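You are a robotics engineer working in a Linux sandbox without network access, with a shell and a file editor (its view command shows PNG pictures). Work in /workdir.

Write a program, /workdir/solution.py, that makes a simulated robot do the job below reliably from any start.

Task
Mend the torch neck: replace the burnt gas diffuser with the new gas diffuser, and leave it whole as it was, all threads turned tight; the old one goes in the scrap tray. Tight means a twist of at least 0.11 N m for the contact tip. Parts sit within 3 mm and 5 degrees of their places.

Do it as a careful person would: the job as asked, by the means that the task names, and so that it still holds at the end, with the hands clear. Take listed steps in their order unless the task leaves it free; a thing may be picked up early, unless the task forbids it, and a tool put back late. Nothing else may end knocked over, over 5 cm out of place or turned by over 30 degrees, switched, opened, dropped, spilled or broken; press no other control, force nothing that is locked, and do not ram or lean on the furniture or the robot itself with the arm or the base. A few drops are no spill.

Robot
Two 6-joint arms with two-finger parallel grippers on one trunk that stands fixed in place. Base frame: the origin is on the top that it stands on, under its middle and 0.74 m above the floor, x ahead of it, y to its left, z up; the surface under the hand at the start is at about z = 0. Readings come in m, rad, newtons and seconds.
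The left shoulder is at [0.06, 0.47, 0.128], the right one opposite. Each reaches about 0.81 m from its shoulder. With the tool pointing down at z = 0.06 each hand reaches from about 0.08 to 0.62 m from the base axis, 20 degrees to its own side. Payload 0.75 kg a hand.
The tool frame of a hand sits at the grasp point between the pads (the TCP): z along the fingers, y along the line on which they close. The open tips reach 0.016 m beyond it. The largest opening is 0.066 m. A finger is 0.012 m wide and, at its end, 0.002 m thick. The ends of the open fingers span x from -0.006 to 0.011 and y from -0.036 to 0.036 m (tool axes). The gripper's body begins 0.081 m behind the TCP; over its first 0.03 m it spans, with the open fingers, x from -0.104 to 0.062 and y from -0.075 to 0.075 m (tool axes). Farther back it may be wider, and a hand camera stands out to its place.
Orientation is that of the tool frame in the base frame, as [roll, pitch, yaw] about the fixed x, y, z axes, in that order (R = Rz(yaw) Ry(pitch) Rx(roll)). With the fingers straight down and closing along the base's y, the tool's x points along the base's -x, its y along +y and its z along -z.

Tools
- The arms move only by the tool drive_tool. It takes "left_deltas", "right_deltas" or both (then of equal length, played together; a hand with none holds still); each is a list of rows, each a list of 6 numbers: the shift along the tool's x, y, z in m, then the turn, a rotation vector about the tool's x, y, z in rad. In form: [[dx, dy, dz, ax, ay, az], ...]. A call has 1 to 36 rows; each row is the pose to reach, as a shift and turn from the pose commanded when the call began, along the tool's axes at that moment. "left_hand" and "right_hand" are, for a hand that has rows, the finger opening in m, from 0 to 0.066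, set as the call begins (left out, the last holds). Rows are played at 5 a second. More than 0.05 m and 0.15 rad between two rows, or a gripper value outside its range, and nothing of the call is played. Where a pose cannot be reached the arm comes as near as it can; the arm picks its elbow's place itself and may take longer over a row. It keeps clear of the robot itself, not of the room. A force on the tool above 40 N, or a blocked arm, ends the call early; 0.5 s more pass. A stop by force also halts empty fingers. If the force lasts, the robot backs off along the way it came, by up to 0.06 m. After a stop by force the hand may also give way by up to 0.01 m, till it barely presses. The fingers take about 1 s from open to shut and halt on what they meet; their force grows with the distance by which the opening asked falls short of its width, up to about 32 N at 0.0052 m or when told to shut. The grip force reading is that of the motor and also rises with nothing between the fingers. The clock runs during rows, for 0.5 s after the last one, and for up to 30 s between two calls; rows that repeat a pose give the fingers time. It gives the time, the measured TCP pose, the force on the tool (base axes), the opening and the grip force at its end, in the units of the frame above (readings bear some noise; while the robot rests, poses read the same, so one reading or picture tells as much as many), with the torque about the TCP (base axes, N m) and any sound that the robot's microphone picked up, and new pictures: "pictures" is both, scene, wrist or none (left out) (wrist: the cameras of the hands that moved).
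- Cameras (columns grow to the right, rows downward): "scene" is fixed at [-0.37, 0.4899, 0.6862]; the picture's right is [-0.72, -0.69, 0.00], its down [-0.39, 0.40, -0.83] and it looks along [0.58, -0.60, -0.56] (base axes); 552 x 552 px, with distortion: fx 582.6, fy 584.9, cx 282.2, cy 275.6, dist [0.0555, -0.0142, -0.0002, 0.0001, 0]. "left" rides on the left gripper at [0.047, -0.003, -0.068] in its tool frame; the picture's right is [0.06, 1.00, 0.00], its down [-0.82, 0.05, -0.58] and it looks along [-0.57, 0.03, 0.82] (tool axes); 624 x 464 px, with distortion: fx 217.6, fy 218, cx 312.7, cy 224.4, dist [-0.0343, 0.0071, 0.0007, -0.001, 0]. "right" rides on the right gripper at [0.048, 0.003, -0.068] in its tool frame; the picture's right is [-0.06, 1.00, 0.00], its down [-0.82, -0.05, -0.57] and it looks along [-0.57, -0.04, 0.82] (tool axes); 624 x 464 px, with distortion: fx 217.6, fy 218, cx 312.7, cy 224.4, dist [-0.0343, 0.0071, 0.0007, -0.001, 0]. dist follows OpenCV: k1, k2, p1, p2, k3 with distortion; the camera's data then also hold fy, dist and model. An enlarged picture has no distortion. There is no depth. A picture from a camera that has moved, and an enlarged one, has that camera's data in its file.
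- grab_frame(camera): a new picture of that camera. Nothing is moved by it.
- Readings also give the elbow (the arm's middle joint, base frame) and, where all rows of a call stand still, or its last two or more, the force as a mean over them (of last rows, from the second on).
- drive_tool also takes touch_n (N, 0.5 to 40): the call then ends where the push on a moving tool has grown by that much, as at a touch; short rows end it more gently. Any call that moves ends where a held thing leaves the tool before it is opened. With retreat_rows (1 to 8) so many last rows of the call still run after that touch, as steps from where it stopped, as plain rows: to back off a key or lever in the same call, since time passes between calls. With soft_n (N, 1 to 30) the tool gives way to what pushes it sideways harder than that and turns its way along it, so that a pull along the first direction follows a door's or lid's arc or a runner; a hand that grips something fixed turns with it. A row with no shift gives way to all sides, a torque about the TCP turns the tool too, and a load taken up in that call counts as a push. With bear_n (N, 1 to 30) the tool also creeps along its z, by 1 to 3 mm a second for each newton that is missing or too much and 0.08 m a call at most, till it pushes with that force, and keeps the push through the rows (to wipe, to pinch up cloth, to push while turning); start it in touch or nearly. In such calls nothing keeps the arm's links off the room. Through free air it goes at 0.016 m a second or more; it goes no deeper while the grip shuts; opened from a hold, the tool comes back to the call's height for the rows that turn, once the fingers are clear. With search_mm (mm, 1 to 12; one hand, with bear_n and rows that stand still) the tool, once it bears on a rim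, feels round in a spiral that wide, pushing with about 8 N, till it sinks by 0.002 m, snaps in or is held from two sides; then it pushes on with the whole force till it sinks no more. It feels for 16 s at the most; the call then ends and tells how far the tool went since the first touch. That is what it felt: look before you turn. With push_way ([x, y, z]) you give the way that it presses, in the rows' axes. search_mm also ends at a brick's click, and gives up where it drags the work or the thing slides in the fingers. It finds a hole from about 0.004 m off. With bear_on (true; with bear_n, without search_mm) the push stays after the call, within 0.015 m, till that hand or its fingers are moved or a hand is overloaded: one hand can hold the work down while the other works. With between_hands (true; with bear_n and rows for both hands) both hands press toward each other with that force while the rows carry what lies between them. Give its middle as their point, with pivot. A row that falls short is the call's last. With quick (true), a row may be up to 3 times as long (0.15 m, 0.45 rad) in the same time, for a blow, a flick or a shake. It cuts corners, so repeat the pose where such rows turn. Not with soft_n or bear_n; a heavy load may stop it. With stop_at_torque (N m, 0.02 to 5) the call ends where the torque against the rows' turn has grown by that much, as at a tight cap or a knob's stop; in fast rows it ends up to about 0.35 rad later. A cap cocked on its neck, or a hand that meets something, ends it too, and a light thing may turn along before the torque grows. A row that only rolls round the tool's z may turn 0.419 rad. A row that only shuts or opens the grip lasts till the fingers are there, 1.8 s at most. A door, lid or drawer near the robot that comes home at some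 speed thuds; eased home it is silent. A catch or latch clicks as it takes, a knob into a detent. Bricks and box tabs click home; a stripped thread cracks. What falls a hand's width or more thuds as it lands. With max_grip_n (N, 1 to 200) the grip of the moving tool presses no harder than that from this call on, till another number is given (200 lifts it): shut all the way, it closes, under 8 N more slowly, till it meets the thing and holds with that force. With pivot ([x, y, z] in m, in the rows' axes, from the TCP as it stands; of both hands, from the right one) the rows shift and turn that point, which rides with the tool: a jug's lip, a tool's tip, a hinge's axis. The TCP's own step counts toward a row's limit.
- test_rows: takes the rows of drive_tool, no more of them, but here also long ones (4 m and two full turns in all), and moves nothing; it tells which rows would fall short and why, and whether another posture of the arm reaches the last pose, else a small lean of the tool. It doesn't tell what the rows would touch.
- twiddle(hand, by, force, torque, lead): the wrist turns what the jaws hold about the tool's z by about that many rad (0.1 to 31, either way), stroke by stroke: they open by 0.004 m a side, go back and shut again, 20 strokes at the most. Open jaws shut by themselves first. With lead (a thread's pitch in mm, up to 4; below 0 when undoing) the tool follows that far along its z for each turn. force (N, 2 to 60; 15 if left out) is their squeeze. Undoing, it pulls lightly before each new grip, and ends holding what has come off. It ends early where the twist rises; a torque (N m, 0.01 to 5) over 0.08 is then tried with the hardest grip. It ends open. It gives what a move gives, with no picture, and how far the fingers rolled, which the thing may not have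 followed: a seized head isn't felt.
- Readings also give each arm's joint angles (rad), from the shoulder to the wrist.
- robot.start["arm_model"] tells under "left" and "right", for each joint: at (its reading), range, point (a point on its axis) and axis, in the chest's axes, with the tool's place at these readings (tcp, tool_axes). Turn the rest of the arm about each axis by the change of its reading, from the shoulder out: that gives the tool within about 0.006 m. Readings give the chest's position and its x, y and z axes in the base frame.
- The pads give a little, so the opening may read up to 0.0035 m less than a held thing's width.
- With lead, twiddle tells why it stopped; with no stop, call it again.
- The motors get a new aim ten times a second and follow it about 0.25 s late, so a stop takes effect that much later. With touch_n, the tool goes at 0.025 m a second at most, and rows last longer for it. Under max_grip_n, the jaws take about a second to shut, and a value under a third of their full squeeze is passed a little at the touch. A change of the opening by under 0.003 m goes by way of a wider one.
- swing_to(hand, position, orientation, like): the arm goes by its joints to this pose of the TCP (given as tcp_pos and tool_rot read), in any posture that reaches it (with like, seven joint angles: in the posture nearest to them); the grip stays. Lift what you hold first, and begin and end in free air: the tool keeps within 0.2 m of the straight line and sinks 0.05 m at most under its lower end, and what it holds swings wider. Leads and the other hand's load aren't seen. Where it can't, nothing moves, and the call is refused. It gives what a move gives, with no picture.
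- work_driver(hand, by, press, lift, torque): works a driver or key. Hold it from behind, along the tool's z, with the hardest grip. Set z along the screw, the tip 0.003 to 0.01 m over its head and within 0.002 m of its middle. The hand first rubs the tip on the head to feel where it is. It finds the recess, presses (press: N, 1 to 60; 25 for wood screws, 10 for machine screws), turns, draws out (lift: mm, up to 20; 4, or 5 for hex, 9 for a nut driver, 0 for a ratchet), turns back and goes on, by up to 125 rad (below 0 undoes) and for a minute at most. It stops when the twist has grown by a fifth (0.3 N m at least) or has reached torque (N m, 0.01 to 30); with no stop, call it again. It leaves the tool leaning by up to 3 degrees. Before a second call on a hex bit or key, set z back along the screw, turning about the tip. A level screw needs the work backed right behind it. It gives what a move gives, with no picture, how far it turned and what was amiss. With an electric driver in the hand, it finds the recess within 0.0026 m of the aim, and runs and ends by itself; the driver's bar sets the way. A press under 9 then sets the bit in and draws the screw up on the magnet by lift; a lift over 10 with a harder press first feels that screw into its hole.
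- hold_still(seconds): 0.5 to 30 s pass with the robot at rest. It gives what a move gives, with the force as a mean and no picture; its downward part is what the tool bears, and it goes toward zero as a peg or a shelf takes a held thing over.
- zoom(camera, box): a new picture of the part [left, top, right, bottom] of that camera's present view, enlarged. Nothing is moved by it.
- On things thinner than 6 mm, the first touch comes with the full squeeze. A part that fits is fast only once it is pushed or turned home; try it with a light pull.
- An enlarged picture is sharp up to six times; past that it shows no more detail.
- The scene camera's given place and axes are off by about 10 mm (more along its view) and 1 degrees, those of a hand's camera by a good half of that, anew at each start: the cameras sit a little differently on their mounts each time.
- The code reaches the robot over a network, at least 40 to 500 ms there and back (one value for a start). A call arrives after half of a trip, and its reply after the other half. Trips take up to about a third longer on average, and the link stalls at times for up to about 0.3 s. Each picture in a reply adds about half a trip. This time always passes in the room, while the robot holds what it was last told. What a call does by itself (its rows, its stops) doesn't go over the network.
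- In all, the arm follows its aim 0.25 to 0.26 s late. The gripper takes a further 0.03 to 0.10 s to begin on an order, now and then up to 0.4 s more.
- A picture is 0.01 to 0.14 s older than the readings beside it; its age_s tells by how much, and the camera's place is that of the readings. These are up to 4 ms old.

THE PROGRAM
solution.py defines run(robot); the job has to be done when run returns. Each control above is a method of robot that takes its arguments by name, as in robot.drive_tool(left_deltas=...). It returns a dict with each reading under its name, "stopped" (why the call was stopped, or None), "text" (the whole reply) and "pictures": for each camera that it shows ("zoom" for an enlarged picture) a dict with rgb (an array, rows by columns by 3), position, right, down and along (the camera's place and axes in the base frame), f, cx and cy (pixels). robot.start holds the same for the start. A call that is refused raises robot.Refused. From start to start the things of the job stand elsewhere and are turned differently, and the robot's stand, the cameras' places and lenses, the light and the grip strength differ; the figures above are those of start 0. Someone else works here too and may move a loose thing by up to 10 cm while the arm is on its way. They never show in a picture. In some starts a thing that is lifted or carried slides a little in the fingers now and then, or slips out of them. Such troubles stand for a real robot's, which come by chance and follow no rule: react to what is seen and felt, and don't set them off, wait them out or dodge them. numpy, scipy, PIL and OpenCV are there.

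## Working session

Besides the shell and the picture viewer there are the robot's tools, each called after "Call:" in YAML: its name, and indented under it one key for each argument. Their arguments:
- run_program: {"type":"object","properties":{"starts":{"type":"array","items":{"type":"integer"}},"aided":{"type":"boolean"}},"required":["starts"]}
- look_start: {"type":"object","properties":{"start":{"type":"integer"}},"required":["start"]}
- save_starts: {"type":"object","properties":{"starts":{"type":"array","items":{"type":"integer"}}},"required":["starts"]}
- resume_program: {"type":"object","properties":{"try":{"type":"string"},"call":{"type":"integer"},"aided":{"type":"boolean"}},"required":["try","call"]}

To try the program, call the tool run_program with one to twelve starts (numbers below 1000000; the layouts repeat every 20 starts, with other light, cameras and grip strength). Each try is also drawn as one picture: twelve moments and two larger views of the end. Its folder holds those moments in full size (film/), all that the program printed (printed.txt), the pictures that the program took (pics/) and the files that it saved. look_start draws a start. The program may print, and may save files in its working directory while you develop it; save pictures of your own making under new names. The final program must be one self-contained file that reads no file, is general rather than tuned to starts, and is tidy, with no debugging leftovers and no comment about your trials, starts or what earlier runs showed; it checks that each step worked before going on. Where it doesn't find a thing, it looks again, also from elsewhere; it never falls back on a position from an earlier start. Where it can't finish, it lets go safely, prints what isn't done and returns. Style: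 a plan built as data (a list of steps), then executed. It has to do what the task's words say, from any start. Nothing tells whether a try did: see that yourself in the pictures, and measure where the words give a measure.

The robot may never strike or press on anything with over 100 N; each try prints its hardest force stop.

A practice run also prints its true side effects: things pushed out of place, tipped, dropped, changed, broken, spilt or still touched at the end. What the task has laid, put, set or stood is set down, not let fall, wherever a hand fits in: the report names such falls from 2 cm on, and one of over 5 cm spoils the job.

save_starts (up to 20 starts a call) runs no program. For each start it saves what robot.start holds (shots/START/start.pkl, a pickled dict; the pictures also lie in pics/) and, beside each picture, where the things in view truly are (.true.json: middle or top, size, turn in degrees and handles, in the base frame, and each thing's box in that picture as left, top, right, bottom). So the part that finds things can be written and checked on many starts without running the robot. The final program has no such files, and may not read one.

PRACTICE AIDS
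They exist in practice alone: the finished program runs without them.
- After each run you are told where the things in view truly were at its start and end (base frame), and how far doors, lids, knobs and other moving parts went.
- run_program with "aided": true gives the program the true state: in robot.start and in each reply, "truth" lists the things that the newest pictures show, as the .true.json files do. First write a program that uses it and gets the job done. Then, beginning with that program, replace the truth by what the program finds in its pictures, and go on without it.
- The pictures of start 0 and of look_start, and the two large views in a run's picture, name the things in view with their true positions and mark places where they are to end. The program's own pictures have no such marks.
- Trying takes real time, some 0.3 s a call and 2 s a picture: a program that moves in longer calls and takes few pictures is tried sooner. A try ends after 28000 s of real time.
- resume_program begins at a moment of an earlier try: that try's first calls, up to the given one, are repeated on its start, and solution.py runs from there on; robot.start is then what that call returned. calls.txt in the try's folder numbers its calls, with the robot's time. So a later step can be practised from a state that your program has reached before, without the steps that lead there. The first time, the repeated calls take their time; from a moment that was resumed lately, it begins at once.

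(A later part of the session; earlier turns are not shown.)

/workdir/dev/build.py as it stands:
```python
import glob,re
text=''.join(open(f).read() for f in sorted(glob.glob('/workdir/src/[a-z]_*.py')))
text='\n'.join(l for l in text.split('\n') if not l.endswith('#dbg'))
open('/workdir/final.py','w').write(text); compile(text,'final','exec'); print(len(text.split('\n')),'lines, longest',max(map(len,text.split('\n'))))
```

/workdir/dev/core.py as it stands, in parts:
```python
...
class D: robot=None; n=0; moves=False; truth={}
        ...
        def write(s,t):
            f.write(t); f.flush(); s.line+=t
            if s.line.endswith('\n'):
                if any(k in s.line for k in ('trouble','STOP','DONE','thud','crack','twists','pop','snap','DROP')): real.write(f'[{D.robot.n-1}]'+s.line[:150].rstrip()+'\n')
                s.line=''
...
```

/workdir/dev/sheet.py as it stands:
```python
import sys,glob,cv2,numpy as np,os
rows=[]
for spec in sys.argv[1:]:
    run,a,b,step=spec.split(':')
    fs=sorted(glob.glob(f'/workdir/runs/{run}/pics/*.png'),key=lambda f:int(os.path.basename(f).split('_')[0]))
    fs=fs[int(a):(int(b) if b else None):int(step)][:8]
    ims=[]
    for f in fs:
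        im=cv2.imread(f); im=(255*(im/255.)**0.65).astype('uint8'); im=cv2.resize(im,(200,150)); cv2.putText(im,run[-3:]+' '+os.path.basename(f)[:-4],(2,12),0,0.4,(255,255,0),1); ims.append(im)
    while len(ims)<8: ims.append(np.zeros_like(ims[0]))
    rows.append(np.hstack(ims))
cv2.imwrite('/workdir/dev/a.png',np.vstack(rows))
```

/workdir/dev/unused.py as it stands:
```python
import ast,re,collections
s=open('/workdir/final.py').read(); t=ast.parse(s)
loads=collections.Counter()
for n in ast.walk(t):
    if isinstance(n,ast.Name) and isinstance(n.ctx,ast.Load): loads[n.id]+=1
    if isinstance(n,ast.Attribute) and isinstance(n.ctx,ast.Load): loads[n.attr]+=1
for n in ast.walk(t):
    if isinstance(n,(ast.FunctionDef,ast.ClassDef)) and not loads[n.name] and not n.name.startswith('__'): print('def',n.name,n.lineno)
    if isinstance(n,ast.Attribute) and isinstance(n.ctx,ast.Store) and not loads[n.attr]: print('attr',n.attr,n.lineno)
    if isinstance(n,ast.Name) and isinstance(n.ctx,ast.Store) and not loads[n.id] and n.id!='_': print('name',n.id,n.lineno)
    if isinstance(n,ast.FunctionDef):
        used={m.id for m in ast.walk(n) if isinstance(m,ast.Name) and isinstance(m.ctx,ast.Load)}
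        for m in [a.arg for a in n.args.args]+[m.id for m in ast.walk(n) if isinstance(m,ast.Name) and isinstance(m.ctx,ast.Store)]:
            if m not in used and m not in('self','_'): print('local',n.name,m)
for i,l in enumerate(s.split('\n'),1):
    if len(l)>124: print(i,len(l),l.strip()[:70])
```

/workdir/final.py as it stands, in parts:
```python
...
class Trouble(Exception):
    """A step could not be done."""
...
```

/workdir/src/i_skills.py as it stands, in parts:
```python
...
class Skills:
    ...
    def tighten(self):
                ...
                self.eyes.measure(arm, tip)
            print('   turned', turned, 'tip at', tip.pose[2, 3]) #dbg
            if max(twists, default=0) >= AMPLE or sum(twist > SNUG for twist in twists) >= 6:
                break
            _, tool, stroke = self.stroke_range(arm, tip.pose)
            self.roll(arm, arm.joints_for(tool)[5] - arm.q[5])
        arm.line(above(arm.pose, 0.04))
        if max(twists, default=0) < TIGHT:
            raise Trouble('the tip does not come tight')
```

Call:
run_program:
  starts: [158,17,25,45,46,112,159,117]
  aided: true

```text
start 158: the program ran to its end; ended at 1599 s after 1185 calls; force stops 0; side effects: none; picture: runs/075_start158/film.png
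truly, at the start (base frame, m): gas diffuser middle [0.088, -0.117, 0.012], turned -34.0 degrees; gas shroud middle [0.14, -0.06, 0.171], turned -90.0 degrees; scrap tray top [0.036, 0.158, 0.004], turned -83.0 degrees; leaflet middle [0.408, -0.049, 0.133], turned -106.0 degrees; tip block middle [0.081, -0.227, 0.01], turned -110.0 degrees
truly, at the end (base frame, m): gas diffuser middle [0.088, -0.117, 0.012], turned -34.0 degrees; contact tip middle [0.14, -0.06, 0.187], turned -107.0 degrees; gas shroud middle [0.24, 0.178, 0.039], turned 149.0 degrees; burnt gas diffuser middle [0.141, -0.06, 0.162], turned -97.0 degrees; scrap tray top [0.036, 0.158, 0.004], turned -83.0 degrees; tip block middle [0.081, -0.227, 0.01], turned -110.0 degrees; leaflet middle [0.408, -0.049, 0.133], turned -106.0 degrees; scrap tray middle [0.036, 0.158, 0.015], turned -83.0 degrees
steps True 10/7 14/10 12/13 15/15 13/16 14/17 end 17.0
deeper True 10/9 14/11 14/14 16/15 15/16 14/17 end 17.0
smooth True 8/8 10/11 10/13 11/14 14/16 11/17 end 17.0
squeeze ['23.6'] sounds

start 17: the program ran to its end; ended at 2006 s after 1181 calls; force stops 0; side effects: none; picture: runs/075_start17/film.png
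truly, at the start (base frame, m): gas diffuser middle [0.163, -0.088, 0.012], turned -88.0 degrees; contact tip middle [0.24, 0.04, 0.187], turned -90.0 degrees; gas shroud middle [0.24, 0.04, 0.171], turned -90.0 degrees; scrap tray top [0.107, 0.151, 0.004], turned -123.0 degrees; leaflet middle [0.48, 0.093, 0.133], turned -106.0 degrees; scrap tray middle [0.107, 0.151, 0.015], turned -123.0 degrees; clipboard middle [0.52, -0.4, 0.009], turned -86.0 degrees; tip block middle [0.244, -0.206, 0.01], turned -98.0 degrees
truly, at the end (base frame, m): gas diffuser middle [0.163, -0.088, 0.012], turned -88.0 degrees; contact tip middle [0.24, 0.04, 0.187], turned -109.0 degrees; gas shroud middle [0.102, -0.177, 0.039], turned -179.0 degrees; burnt gas diffuser middle [0.24, 0.04, 0.162], turned -96.0 degrees; scrap tray top [0.107, 0.151, 0.004], turned -123.0 degrees; tip block middle [0.244, -0.206, 0.01], turned -98.0 degrees; scrap tray middle [0.107, 0.151, 0.015], turned -123.0 degrees; leaflet middle [0.48, 0.093, 0.133], turned -106.0 degrees; clipboard middle [0.52, -0.4, 0.009], turned -86.0 degrees
steps True 12/8 12/13 14/16 13/17 16/19 15/19 end 19.0
deeper True 13/12 13/15 16/17 16/18 18/19 17/20 end 20.0
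smooth True 11/14 12/15 12/17 13/17 13/19 12/19 end 19.0
squeeze ['19.9'] sounds

start 25: the program ran to its end; ended at 1448 s after 1175 calls; force stops 0; side effects: none; picture: runs/075_start25/film.png
truly, at the start (base frame, m): gas diffuser middle [0.019, -0.242, 0.012], turned -170.0 degrees; gas shroud middle [0.09, -0.06, 0.171], turned -90.0 degrees; scrap tray top [0.052, 0.17, 0.004], turned -98.0 degrees; clipboard middle [0.37, -0.5, 0.009], turned -86.0 degrees; tip block middle [0.064, -0.341, 0.01], turned -96.0 degrees; leaflet middle [0.326, 0.033, 0.133], turned -104.0 degrees
truly, at the end (base frame, m): gas diffuser middle [0.019, -0.242, 0.012], turned -170.0 degrees; contact tip middle [0.09, -0.06, 0.187], turned -109.0 degrees; gas shroud middle [0.176, 0.298, 0.039], turned -134.0 degrees; burnt gas diffuser middle [0.09, -0.06, 0.162], turned -96.0 degrees; scrap tray top [0.052, 0.17, 0.004], turned -98.0 degrees; leaflet middle [0.326, 0.033, 0.133], turned -104.0 degrees; scrap tray middle [0.052, 0.17, 0.015], turned -98.0 degrees; tip block middle [0.064, -0.341, 0.01], turned -96.0 degrees
steps True 11/9 14/13 15/15 16/16 18/18 18/19 end 19.0
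deeper True 16/15 17/17 17/18 18/19 18/20 17/20 end 20.0
smooth True 14/14 12/16 16/16 18/18 11/18 17/19 end 19.0
squeeze ['20.2'] sounds

start 45: the program ran to its end; ended at 1817 s after 1201 calls; force stops 0; side effects: none; picture: runs/075_start45/film.png
truly, at the start (base frame, m): gas diffuser middle [0.019, -0.242, 0.012], turned -170.0 degrees; gas shroud middle [0.09, -0.06, 0.171], turned -90.0 degrees; scrap tray top [0.052, 0.17, 0.004], turned -98.0 degrees; clipboard middle [0.37, -0.5, 0.009], turned -86.0 degrees; tip block middle [0.064, -0.341, 0.01], turned -96.0 degrees
truly, at the end (base frame, m): gas diffuser middle [0.019, -0.242, 0.012], turned -170.0 degrees; contact tip middle [0.09, -0.06, 0.187], turned -107.0 degrees; gas shroud middle [0.178, 0.298, 0.039], turned -134.0 degrees; burnt gas diffuser middle [0.091, -0.06, 0.162], turned -97.0 degrees; scrap tray top [0.052, 0.17, 0.004], turned -98.0 degrees; leaflet middle [0.326, 0.033, 0.133], turned -104.0 degrees; scrap tray middle [0.052, 0.17, 0.015], turned -98.0 degrees; tip block middle [0.064, -0.341, 0.01], turned -96.0 degrees
steps True 11/8 13/12 15/14 16/16 15/17 17/18 end 18.0
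deeper True 11/10 13/12 13/14 16/16 16/18 16/18 end 18.0
smooth True 9/12 12/14 10/15 12/16 11/17 12/17 end 17.0
squeeze ['21.0'] sounds

start 46: the program ran to its end; ended at 1016 s after 784 calls; force stops 0; side effects: none; picture: runs/075_start46/film.png
truly, at the start (base frame, m): gas diffuser middle [0.185, -0.097, 0.012], turned -70.0 degrees; gas shroud middle [0.19, -0.01, 0.171], turned -90.0 degrees; scrap tray top [0.089, 0.209, 0.004], turned -59.0 degrees; leaflet middle [0.417, -0.001, 0.133], turned -103.0 degrees; clipboard middle [0.47, -0.45, 0.009], turned -86.0 degrees; tip block middle [0.136, -0.289, 0.01], turned -75.0 degrees; scrap tray middle [0.089, 0.209, 0.015], turned -59.0 degrees
truly, at the end (base frame, m): gas diffuser middle [0.185, -0.097, 0.012], turned -70.0 degrees; contact tip middle [0.19, -0.01, 0.187], turned -107.0 degrees; gas shroud middle [0.074, -0.15, 0.039], turned 12.0 degrees; burnt gas diffuser middle [0.19, -0.01, 0.162], turned -96.0 degrees; scrap tray top [0.089, 0.209, 0.004], turned -59.0 degrees; leaflet middle [0.417, -0.001, 0.133], turned -103.0 degrees; scrap tray middle [0.089, 0.209, 0.015], turned -59.0 degrees; tip block middle [0.136, -0.289, 0.01], turned -75.0 degrees
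steps True 11/10 13/14 16/16 15/17 16/18 17/19 end 19.0
deeper False  end -13.0
smooth True 9/11 12/12 12/14 14/15 13/16 14/17 end 17.0
squeeze ['21.3'] sounds pop

start 112: the program ran to its end; ended at 1633 s after 1177 calls; force stops 0; side effects: none; picture: runs/075_start112/film.png
truly, at the start (base frame, m): gas diffuser middle [0.308, 0.083, 0.012], turned -104.0 degrees; contact tip middle [0.24, -0.06, 0.187], turned -90.0 degrees; gas shroud middle [0.24, -0.06, 0.171], turned -90.0 degrees; scrap tray top [0.112, 0.162, 0.004], turned -112.0 degrees; leaflet middle [0.562, 0.042, 0.133], turned -86.0 degrees; clipboard middle [0.52, -0.5, 0.009], turned -86.0 degrees; scrap tray middle [0.112, 0.162, 0.015], turned -112.0 degrees
truly, at the end (base frame, m): gas diffuser middle [0.308, 0.083, 0.012], turned -104.0 degrees; contact tip middle [0.24, -0.06, 0.187], turned -109.0 degrees; gas shroud middle [0.358, -0.125, 0.039], turned -136.0 degrees; burnt gas diffuser middle [0.24, -0.06, 0.162], turned -96.0 degrees; scrap tray top [0.112, 0.162, 0.004], turned -112.0 degrees; tip block middle [0.095, -0.18, 0.01], turned -82.0 degrees; scrap tray middle [0.112, 0.162, 0.015], turned -112.0 degrees; leaflet middle [0.562, 0.042, 0.133], turned -86.0 degrees
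steps True 13/11 16/14 17/17 19/18 18/20 19/20 end 20.0
deeper True 17/15 18/18 19/19 19/20 19/21 20/22 end 22.0
smooth True 11/15 13/16 14/17 15/18 17/18 13/19 end 19.0
squeeze ['20.9'] sounds

start 159: the program ran to its end; ended at 1186 s after 815 calls; force stops 0; side effects: none; picture: runs/075_start159/film.png
truly, at the start (base frame, m): gas diffuser middle [0.208, -0.043, 0.012], turned -83.0 degrees; contact tip middle [0.34, -0.06, 0.187], turned -90.0 degrees; gas shroud middle [0.34, -0.06, 0.171], turned -90.0 degrees; scrap tray top [0.206, 0.084, 0.004], turned -115.0 degrees; tip block middle [0.319, -0.275, 0.01], turned -81.0 degrees
truly, at the end (base frame, m): gas diffuser middle [0.208, -0.043, 0.012], turned -83.0 degrees; contact tip middle [0.34, -0.06, 0.187], turned -113.0 degrees; gas shroud middle [0.126, -0.239, 0.039], turned -122.0 degrees; burnt gas diffuser middle [0.34, -0.06, 0.162], turned -95.0 degrees; scrap tray top [0.206, 0.084, 0.004], turned -115.0 degrees; leaflet middle [0.526, 0.022, 0.133], turned -99.0 degrees; scrap tray middle [0.206, 0.084, 0.015], turned -115.0 degrees; tip block middle [0.319, -0.275, 0.01], turned -81.0 degrees
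steps True 13/12 22/18 22/23 25/24 end 24.0
deeper True 21/19 22/22 24/23 end 23.0
smooth True 16/17 18/19 21/21 24/23 end 23.0
squeeze ['32.5'] sounds

start 117: the program ran to its end; ended at 1209 s after 736 calls; force stops 0; side effects: none; picture: runs/075_start117/film.png
truly, at the start (base frame, m): gas diffuser middle [0.163, -0.088, 0.012], turned -88.0 degrees; contact tip middle [0.24, 0.04, 0.187], turned -90.0 degrees; gas shroud middle [0.24, 0.04, 0.171], turned -90.0 degrees; scrap tray top [0.107, 0.151, 0.004], turned -123.0 degrees; leaflet middle [0.48, 0.093, 0.133], turned -106.0 degrees; scrap tray middle [0.107, 0.151, 0.015], turned -123.0 degrees; clipboard middle [0.52, -0.4, 0.009], turned -86.0 degrees; tip block middle [0.244, -0.206, 0.01], turned -98.0 degrees
truly, at the end (base frame, m): gas diffuser middle [0.163, -0.088, 0.012], turned -88.0 degrees; contact tip middle [0.24, 0.04, 0.187], turned -117.0 degrees; gas shroud middle [0.103, -0.176, 0.039], turned -179.0 degrees; burnt gas diffuser middle [0.24, 0.04, 0.162], turned -98.0 degrees; scrap tray top [0.107, 0.151, 0.004], turned -123.0 degrees; tip block middle [0.244, -0.206, 0.01], turned -98.0 degrees; leaflet middle [0.48, 0.093, 0.133], turned -106.0 degrees; scrap tray middle [0.107, 0.151, 0.015], turned -123.0 degrees; clipboard middle [0.52, -0.4, 0.009], turned -86.0 degrees
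steps True 20/15 23/21 25/22 end 22.0
deeper True 20/15 23/18 end 19.0
smooth True 13/16 17/20 18/23 21/24 21/26 22/27 end 27.0
squeeze ['33.3'] sounds
```

```bash
cd /workdir && python - <<'E'
p='/workdir/src/i_skills.py'; s=open(p).read()
s=s.replace("""            raise Trouble('the tip does not come tight')
""","""            raise Trouble('the tip does not come tight')
        print(f'  the tip holds a twist of {max(twists):.2f} N m')
""")
open(p,'w').write(s)
E
python dev/build.py && python dev/unused.py && cp final.py solution.py && cp final.py final_v076.py && sed -n '/def pull_tight/,/^# ----/p' solution.py
```

```text
1821 lines, longest 124
    def pull_tight(self, arm, friction):
        """Turns on in small steps, short of where the fingers would ride over the tip's corners.
        Gives the greatest twist that has lasted for three steps."""
        twists, held = [0.0, 0.0], 0.0
        while len(twists) < 11 and held < AMPLE:
            self.roll(arm, 0.05)
            twists.append(arm.twist() - friction)
            held = max(held, np.mean(twists[-3:]))
        return held

    def tighten(self):
        """Turns the tip in by whole strokes until it is snug, and then pulls it tight. It gives only slowly,
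        so it is gripped and pulled again until the twist is ample or a weak grip has done what it can."""
        arm, tip = self.tip_arm, self.world.parts['tip']
        tool, stroke = self.reach_round_tip(arm, undo=False)
        friction, twists, snug = 0.0, [], False
        for angle in (0.06, -0.06):
            self.roll(arm, angle)
            friction += np.sign(angle) * arm.twist() / 2
        for _ in range(int(12 * np.pi / stroke) + 8):
            self.grip_flats(arm, tool)
            before, pulling = arm.q[5], snug
            if pulling:
                twists.append(self.pull_tight(arm, friction))
                snug = twists[-1] > SNUG
            else:
                snug = self.turn_in(arm, stroke, SNUG)
            turned = 0.1 if pulling and snug else arm.q[5] - before     # the fingers slip round a tight tip
            unsure = pulling or arm.stopped
            arm.relax()
            arm.fingers(tip.opening)
            tip.pose = tip.pose @ shift(-Z * PITCH * turned / (2 * np.pi)) @ spin(Z, -turned)
            if unsure:
                self.eyes.fix(arm, Eyes.NEAR)
                self.eyes.measure(arm, tip)
            if max(twists, default=0) >= AMPLE or sum(twist > SNUG for twist in twists) >= 6:
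                break
            _, tool, stroke = self.stroke_range(arm, tip.pose)
            self.roll(arm, arm.joints_for(tool)[5] - arm.q[5])
        arm.line(above(arm.pose, 0.04))
        if max(twists, default=0) < TIGHT:
            raise Trouble('the tip does not come tight')
        print(f'  the tip holds a twist of {max(twists):.2f} N m')


# ---------------------------------------------------------------- the job
```

Call:
run_program:
  starts: [200,201,202,203,204,205,206,207,208,209,210,211]

```text
start 200: the program ran to its end; ended at 951 s after 665 calls; force stops 0; side effects: none; picture: runs/076_start200/film.png
truly, at the start (base frame, m): gas diffuser middle [0.087, 0.031, 0.012], turned 157.0 degrees; gas shroud middle [0.19, -0.06, 0.171], turned -90.0 degrees; scrap tray top [0.14, 0.156, 0.004], turned -63.0 degrees; clipboard middle [0.47, -0.5, 0.009], turned -86.0 degrees; tip block middle [0.189, -0.285, 0.01], turned -92.0 degrees
truly, at the end (base frame, m): gas diffuser middle [0.19, -0.059, 0.162], turned -152.0 degrees; contact tip middle [0.19, -0.06, 0.187], turned 123.0 degrees; gas shroud middle [0.19, -0.06, 0.171], turned -86.0 degrees; burnt gas diffuser middle [0.146, 0.156, 0.016], turned -169.0 degrees; scrap tray top [0.14, 0.155, 0.004], turned -63.0 degrees; tip block middle [0.189, -0.285, 0.01], turned -92.0 degrees; clipboard middle [0.47, -0.5, 0.009], turned -86.0 degrees; scrap tray middle [0.14, 0.155, 0.015], turned -63.0 degrees; leaflet middle [0.368, -0.056, 0.133], turned -95.0 degrees
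look the table over
take the shroud off and stand it aside
get the new diffuser within reach
unscrew the contact tip
take the burnt diffuser off
put the new diffuser on
screw the contact tip in tight
  the tip holds a twist of 0.19 N m
put the shroud on
see the burnt diffuser into the scrap tray
take the hands clear
Done: the torch neck is whole with its new diffuser, and the burnt one is in the scrap tray.

start 201: the program ran to its end; ended at 1100 s after 687 calls; force stops 0; side effects: none; picture: runs/076_start201/film.png
truly, at the start (base frame, m): gas diffuser middle [0.17, -0.079, 0.012], turned -43.0 degrees; contact tip middle [0.24, -0.06, 0.187], turned -90.0 degrees; gas shroud middle [0.24, -0.06, 0.171], turned -90.0 degrees; scrap tray top [0.164, 0.15, 0.004], turned -83.0 degrees; clipboard middle [0.52, -0.5, 0.009], turned -86.0 degrees; tip block middle [0.124, -0.232, 0.01], turned -55.0 degrees
truly, at the end (base frame, m): contact tip middle [0.24, -0.06, 0.187], turned 125.0 degrees; gas shroud middle [0.24, -0.06, 0.171], turned -176.0 degrees; burnt gas diffuser middle [0.164, 0.151, 0.016], turned -37.0 degrees; scrap tray top [0.164, 0.149, 0.004], turned -82.0 degrees; tip block middle [0.124, -0.232, 0.01], turned -55.0 degrees; clipboard middle [0.52, -0.5, 0.009], turned -86.0 degrees; scrap tray middle [0.164, 0.149, 0.015], turned -82.0 degrees
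look the table over
take the shroud off and stand it aside
  trouble: the shroud has slipped out of the fingers
get the new diffuser within reach
unscrew the contact tip
take the burnt diffuser off
put the new diffuser on
screw the contact tip in tight
  the tip holds a twist of 0.18 N m
put the shroud on
  trouble: the left camera does not show the torch clearly
see the burnt diffuser into the scrap tray
take the hands clear
Done: the torch neck is whole with its new diffuser, and the burnt one is in the scrap tray.

start 202: the program ran to its end; ended at 851 s after 496 calls; force stops 0; side effects: none; picture: runs/076_start202/film.png
truly, at the start (base frame, m): gas diffuser middle [0.118, -0.215, 0.012], turned 131.0 degrees; contact tip middle [0.29, -0.01, 0.187], turned -90.0 degrees; gas shroud middle [0.29, -0.01, 0.171], turned -90.0 degrees; scrap tray top [0.254, 0.243, 0.004], turned -106.0 degrees; scrap tray middle [0.254, 0.243, 0.015], turned -106.0 degrees; tip block middle [0.357, -0.241, 0.01], turned -83.0 degrees; clipboard middle [0.57, -0.45, 0.009], turned -86.0 degrees; leaflet middle [0.544, -0.068, 0.133], turned -88.0 degrees
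truly, at the end (base frame, m): gas diffuser middle [0.29, -0.011, 0.162], turned 137.0 degrees; contact tip middle [0.29, -0.01, 0.187], turned 123.0 degrees; gas shroud middle [0.29, -0.01, 0.171], turned -46.0 degrees; burnt gas diffuser middle [0.251, 0.232, 0.016], turned -136.0 degrees; scrap tray top [0.255, 0.242, 0.004], turned -106.0 degrees; scrap tray middle [0.255, 0.242, 0.015], turned -106.0 degrees; tip block middle [0.357, -0.241, 0.01], turned -83.0 degrees; clipboard middle [0.57, -0.45, 0.009], turned -86.0 degrees
look the table over
take the shroud off and stand it aside
get the new diffuser within reach
unscrew the contact tip
take the burnt diffuser off
put the new diffuser on
screw the contact tip in tight
  the tip holds a twist of 0.24 N m
put the shroud on
see the burnt diffuser into the scrap tray
take the hands clear
Done: the torch neck is whole with its new diffuser, and the burnt one is in the scrap tray.

start 203: the program ran to its end; ended at 1102 s after 686 calls; force stops 0; side effects: none; picture: runs/076_start203/film.png
truly, at the start (base frame, m): gas diffuser middle [0.195, -0.118, 0.012], turned -118.0 degrees; contact tip middle [0.24, -0.06, 0.187], turned -90.0 degrees; gas shroud middle [0.24, -0.06, 0.171], turned -90.0 degrees; scrap tray top [0.234, 0.196, 0.004], turned -97.0 degrees; leaflet middle [0.427, -0.129, 0.133], turned -89.0 degrees
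truly, at the end (base frame, m): gas diffuser middle [0.24, -0.061, 0.162], turned 175.0 degrees; contact tip middle [0.24, -0.06, 0.187], turned 126.0 degrees; gas shroud middle [0.24, -0.06, 0.171], turned -150.0 degrees; burnt gas diffuser middle [0.235, 0.194, 0.016], turned -38.0 degrees; scrap tray top [0.234, 0.195, 0.004], turned -97.0 degrees; scrap tray middle [0.234, 0.195, 0.015], turned -97.0 degrees; tip block middle [0.061, -0.279, 0.01], turned -114.0 degrees; clipboard middle [0.52, -0.5, 0.009], turned -86.0 degrees; leaflet middle [0.427, -0.129, 0.133], turned -89.0 degrees
look the table over
take the shroud off and stand it aside
get the new diffuser within reach
unscrew the contact tip
take the burnt diffuser off
put the new diffuser on
screw the contact tip in tight
  the tip holds a twist of 0.16 N m
put the shroud on
see the burnt diffuser into the scrap tray
take the hands clear
Done: the torch neck is whole with its new diffuser, and the burnt one is in the scrap tray.

start 204: the program ran to its end; ended at 885 s after 490 calls; force stops 0; side effects: none; picture: runs/076_start204/film.png
truly, at the start (base frame, m): gas diffuser middle [0.167, -0.071, 0.012], turned 136.0 degrees; contact tip middle [0.19, 0.04, 0.187], turned -90.0 degrees; gas shroud middle [0.19, 0.04, 0.171], turned -90.0 degrees; scrap tray top [0.074, 0.166, 0.004], turned -130.0 degrees; clipboard middle [0.47, -0.4, 0.009], turned -86.0 degrees; scrap tray middle [0.074, 0.166, 0.015], turned -130.0 degrees; leaflet middle [0.482, -0.041, 0.133], turned -93.0 degrees
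truly, at the end (base frame, m): contact tip middle [0.19, 0.04, 0.187], turned 124.0 degrees; gas shroud middle [0.19, 0.04, 0.171], turned 120.0 degrees; burnt gas diffuser middle [0.073, 0.17, 0.016], turned 35.0 degrees; scrap tray top [0.074, 0.165, 0.004], turned -130.0 degrees; clipboard middle [0.47, -0.4, 0.009], turned -86.0 degrees; scrap tray middle [0.074, 0.165, 0.015], turned -130.0 degrees; tip block middle [0.068, -0.115, 0.01], turned -63.0 degrees
look the table over
take the shroud off and stand it aside
get the new diffuser within reach
unscrew the contact tip
take the burnt diffuser off
put the new diffuser on
screw the contact tip in tight
  the tip holds a twist of 0.24 N m
put the shroud on
see the burnt diffuser into the scrap tray
take the hands clear
Done: the torch neck is whole with its new diffuser, and the burnt one is in the scrap tray.

start 205: the program ran to its end; ended at 1013 s after 616 calls; force stops 0; side effects: none; picture: runs/076_start205/film.png
truly, at the start (base frame, m): gas diffuser middle [0.019, -0.242, 0.012], turned -170.0 degrees; gas shroud middle [0.09, -0.06, 0.171], turned -90.0 degrees; scrap tray top [0.052, 0.17, 0.004], turned -98.0 degrees; clipboard middle [0.37, -0.5, 0.009], turned -86.0 degrees; tip block middle [0.064, -0.341, 0.01], turned -96.0 degrees; leaflet middle [0.326, 0.033, 0.133], turned -104.0 degrees
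truly, at the end (base frame, m): gas diffuser middle [0.09, -0.059, 0.162], turned 74.0 degrees; contact tip middle [0.09, -0.06, 0.187], turned 118.0 degrees; gas shroud middle [0.09, -0.06, 0.171], turned -74.0 degrees; burnt gas diffuser middle [0.054, 0.169, 0.016], turned -8.0 degrees; scrap tray top [0.052, 0.169, 0.004], turned -98.0 degrees; clipboard middle [0.37, -0.5, 0.009], turned -86.0 degrees; tip block middle [0.064, -0.341, 0.01], turned -96.0 degrees; scrap tray middle [0.052, 0.169, 0.015], turned -98.0 degrees; leaflet middle [0.326, 0.033, 0.133], turned -104.0 degrees
look the table over
take the shroud off and stand it aside
get the new diffuser within reach
unscrew the contact tip
take the burnt diffuser off
put the new diffuser on
screw the contact tip in tight
  the tip holds a twist of 0.25 N m
put the shroud on
see the burnt diffuser into the scrap tray
take the hands clear
Done: the torch neck is whole with its new diffuser, and the burnt one is in the scrap tray.

start 206: the program ran to its end; ended at 996 s after 667 calls; force stops 0; side effects: none; picture: runs/076_start206/film.png
truly, at the start (base frame, m): gas diffuser middle [0.185, -0.097, 0.012], turned -70.0 degrees; gas shroud middle [0.19, -0.01, 0.171], turned -90.0 degrees; scrap tray top [0.089, 0.209, 0.004], turned -59.0 degrees; leaflet middle [0.417, -0.001, 0.133], turned -103.0 degrees; clipboard middle [0.47, -0.45, 0.009], turned -86.0 degrees; tip block middle [0.136, -0.289, 0.01], turned -75.0 degrees; scrap tray middle [0.089, 0.209, 0.015], turned -59.0 degrees
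truly, at the end (base frame, m): gas diffuser middle [0.19, -0.011, 0.162], turned -149.0 degrees; contact tip middle [0.19, -0.01, 0.187], turned 118.0 degrees; gas shroud middle [0.19, -0.01, 0.171], turned 45.0 degrees; burnt gas diffuser middle [0.085, 0.2, 0.016], turned -165.0 degrees; scrap tray top [0.088, 0.207, 0.004], turned -59.0 degrees; tip block middle [0.136, -0.289, 0.01], turned -75.0 degrees; clipboard middle [0.47, -0.45, 0.009], turned -86.0 degrees; scrap tray middle [0.088, 0.207, 0.015], turned -59.0 degrees
look the table over
take the shroud off and stand it aside
get the new diffuser within reach
unscrew the contact tip
take the burnt diffuser off
put the new diffuser on
screw the contact tip in tight
  the tip holds a twist of 0.22 N m
put the shroud on
see the burnt diffuser into the scrap tray
take the hands clear
Done: the torch neck is whole with its new diffuser, and the burnt one is in the scrap tray.

start 207: the program ran to its end; ended at 813 s after 498 calls; force stops 0; side effects: none; picture: runs/076_start207/film.png
truly, at the start (base frame, m): gas diffuser middle [0.301, 0.107, 0.012], turned -116.0 degrees; contact tip middle [0.24, 0.04, 0.187], turned -90.0 degrees; gas shroud middle [0.24, 0.04, 0.171], turned -90.0 degrees; scrap tray top [0.148, 0.288, 0.004], turned -101.0 degrees; scrap tray middle [0.148, 0.288, 0.015], turned -101.0 degrees; clipboard middle [0.52, -0.4, 0.009], turned -86.0 degrees; leaflet middle [0.469, 0.087, 0.133], turned -78.0 degrees
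truly, at the end (base frame, m): contact tip middle [0.24, 0.04, 0.187], turned 124.0 degrees; gas shroud middle [0.24, 0.04, 0.171], turned 134.0 degrees; burnt gas diffuser middle [0.153, 0.286, 0.016], turned -72.0 degrees; scrap tray top [0.148, 0.288, 0.004], turned -101.0 degrees; scrap tray middle [0.148, 0.288, 0.015], turned -101.0 degrees; clipboard middle [0.52, -0.4, 0.009], turned -86.0 degrees; tip block middle [0.222, -0.108, 0.01], turned -81.0 degrees; leaflet middle [0.469, 0.087, 0.133], turned -78.0 degrees
look the table over
take the shroud off and stand it aside
get the new diffuser within reach
unscrew the contact tip
take the burnt diffuser off
put the new diffuser on
screw the contact tip in tight
  the tip holds a twist of 0.23 N m
put the shroud on
see the burnt diffuser into the scrap tray
take the hands clear
Done: the torch neck is whole with its new diffuser, and the burnt one is in the scrap tray.

start 208: the program ran to its end; ended at 1020 s after 710 calls; force stops 0; side effects: none; picture: runs/076_start208/film.png
truly, at the start (base frame, m): gas diffuser middle [0.12, -0.065, 0.012], turned -33.0 degrees; gas shroud middle [0.14, -0.01, 0.171], turned -90.0 degrees; scrap tray top [0.08, 0.194, 0.004], turned -86.0 degrees; leaflet middle [0.379, 0.101, 0.133], turned -90.0 degrees; clipboard middle [0.42, -0.45, 0.009], turned -86.0 degrees; scrap tray middle [0.08, 0.194, 0.015], turned -86.0 degrees
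truly, at the end (base frame, m): gas diffuser middle [0.139, -0.01, 0.162], turned -20.0 degrees; contact tip middle [0.14, -0.01, 0.187], turned 123.0 degrees; gas shroud middle [0.14, -0.01, 0.171], turned -31.0 degrees; burnt gas diffuser middle [0.075, 0.194, 0.016], turned -11.0 degrees; scrap tray top [0.08, 0.194, 0.004], turned -86.0 degrees; clipboard middle [0.42, -0.45, 0.009], turned -86.0 degrees; scrap tray middle [0.08, 0.194, 0.015], turned -86.0 degrees; tip block middle [0.085, -0.172, 0.01], turned -53.0 degrees; leaflet middle [0.379, 0.101, 0.133], turned -90.0 degrees
look the table over
take the shroud off and stand it aside
get the new diffuser within reach
unscrew the contact tip
take the burnt diffuser off
put the new diffuser on
  trouble: the new diffuser is not where it was
screw the contact tip in tight
  the tip holds a twist of 0.18 N m
put the shroud on
see the burnt diffuser into the scrap tray
take the hands clear
Done: the torch neck is whole with its new diffuser, and the burnt one is in the scrap tray.

start 209: the program ran to its end; ended at 1243 s after 670 calls; force stops 0; side effects: none; picture: runs/076_start209/film.png
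truly, at the start (base frame, m): gas diffuser middle [0.199, -0.113, 0.012], turned 75.0 degrees; contact tip middle [0.34, -0.06, 0.187], turned -90.0 degrees; gas shroud middle [0.34, -0.06, 0.171], turned -90.0 degrees; scrap tray top [0.294, 0.186, 0.004], turned -73.0 degrees; tip block middle [0.177, -0.24, 0.01], turned -97.0 degrees; leaflet middle [0.552, 0.006, 0.133], turned -73.0 degrees; scrap tray middle [0.294, 0.186, 0.015], turned -73.0 degrees
truly, at the end (base frame, m): gas diffuser middle [0.339, -0.06, 0.162], turned 86.0 degrees; contact tip middle [0.34, -0.06, 0.187], turned 119.0 degrees; gas shroud middle [0.34, -0.06, 0.171], turned -100.0 degrees; burnt gas diffuser middle [0.291, 0.187, 0.016], turned -25.0 degrees; scrap tray top [0.294, 0.186, 0.004], turned -73.0 degrees; tip block middle [0.177, -0.24, 0.01], turned -97.0 degrees; scrap tray middle [0.294, 0.186, 0.015], turned -73.0 degrees; clipboard middle [0.62, -0.5, 0.009], turned -86.0 degrees
look the table over
take the shroud off and stand it aside
get the new diffuser within reach
unscrew the contact tip
take the burnt diffuser off
put the new diffuser on
screw the contact tip in tight
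  the tip holds a twist of 0.23 N m
put the shroud on
see the burnt diffuser into the scrap tray
take the hands clear
Done: the torch neck is whole with its new diffuser, and the burnt one is in the scrap tray.

start 210: the program ran to its end; ended at 818 s after 443 calls; force stops 0; side effects: none; picture: runs/076_start210/film.png
truly, at the start (base frame, m): gas diffuser middle [0.151, -0.056, 0.012], turned 128.0 degrees; gas shroud middle [0.24, -0.06, 0.171], turned -90.0 degrees; scrap tray top [0.233, 0.162, 0.004], turned -70.0 degrees; clipboard middle [0.52, -0.5, 0.009], turned -86.0 degrees; tip block middle [0.071, -0.303, 0.01], turned -116.0 degrees; scrap tray middle [0.233, 0.162, 0.015], turned -70.0 degrees
truly, at the end (base frame, m): gas diffuser middle [0.239, -0.059, 0.162], turned 110.0 degrees; contact tip middle [0.24, -0.06, 0.187], turned 109.0 degrees; gas shroud middle [0.24, -0.06, 0.171], turned -120.0 degrees; burnt gas diffuser middle [0.228, 0.162, 0.016], turned 5.0 degrees; scrap tray top [0.234, 0.161, 0.004], turned -70.0 degrees; tip block middle [0.071, -0.303, 0.01], turned -116.0 degrees; scrap tray middle [0.234, 0.161, 0.015], turned -70.0 degrees; clipboard middle [0.52, -0.5, 0.009], turned -86.0 degrees; leaflet middle [0.519, -0.108, 0.133], turned -86.0 degrees
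look the table over
take the shroud off and stand it aside
get the new diffuser within reach
unscrew the contact tip
take the burnt diffuser off
put the new diffuser on
screw the contact tip in tight
  the tip holds a twist of 0.24 N m
put the shroud on
see the burnt diffuser into the scrap tray
take the hands clear
Done: the torch neck is whole with its new diffuser, and the burnt one is in the scrap tray.

start 211: the program ran to its end; ended at 998 s after 686 calls; force stops 0; side effects: none; picture: runs/076_start211/film.png
truly, at the start (base frame, m): gas diffuser middle [0.234, -0.116, 0.012], turned 88.0 degrees; contact tip middle [0.24, -0.06, 0.187], turned -90.0 degrees; gas shroud middle [0.24, -0.06, 0.171], turned -90.0 degrees; scrap tray top [0.154, 0.193, 0.004], turned -86.0 degrees; leaflet middle [0.455, 0.042, 0.133], turned -73.0 degrees; tip block middle [0.181, -0.297, 0.01], turned -72.0 degrees
truly, at the end (base frame, m): gas diffuser middle [0.241, -0.061, 0.162], turned 18.0 degrees; contact tip middle [0.24, -0.06, 0.187], turned 125.0 degrees; gas shroud middle [0.24, -0.06, 0.171], turned -90.0 degrees; burnt gas diffuser middle [0.149, 0.198, 0.016], turned -26.0 degrees; scrap tray top [0.154, 0.192, 0.004], turned -86.0 degrees; tip block middle [0.181, -0.297, 0.01], turned -72.0 degrees; clipboard middle [0.52, -0.5, 0.009], turned -86.0 degrees; scrap tray middle [0.154, 0.192, 0.015], turned -86.0 degrees; leaflet middle [0.455, 0.042, 0.133], turned -73.0 degrees
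look the table over
take the shroud off and stand it aside
get the new diffuser within reach
unscrew the contact tip
take the burnt diffuser off
put the new diffuser on
screw the contact tip in tight
  the tip holds a twist of 0.19 N m
put the shroud on
see the burnt diffuser into the scrap tray
take the hands clear
Done: the torch neck is whole with its new diffuser, and the burnt one is in the scrap tray.
```

```bash
cd /workdir && python dev/sheet.py 076_start201:12:28:2 076_start201:-32:-16:2 076_start201:-16::2 076_start204:-28:-12:2 076_start207:-28:-12:2 076_start207:-8::1
```

```text
(no output)
```

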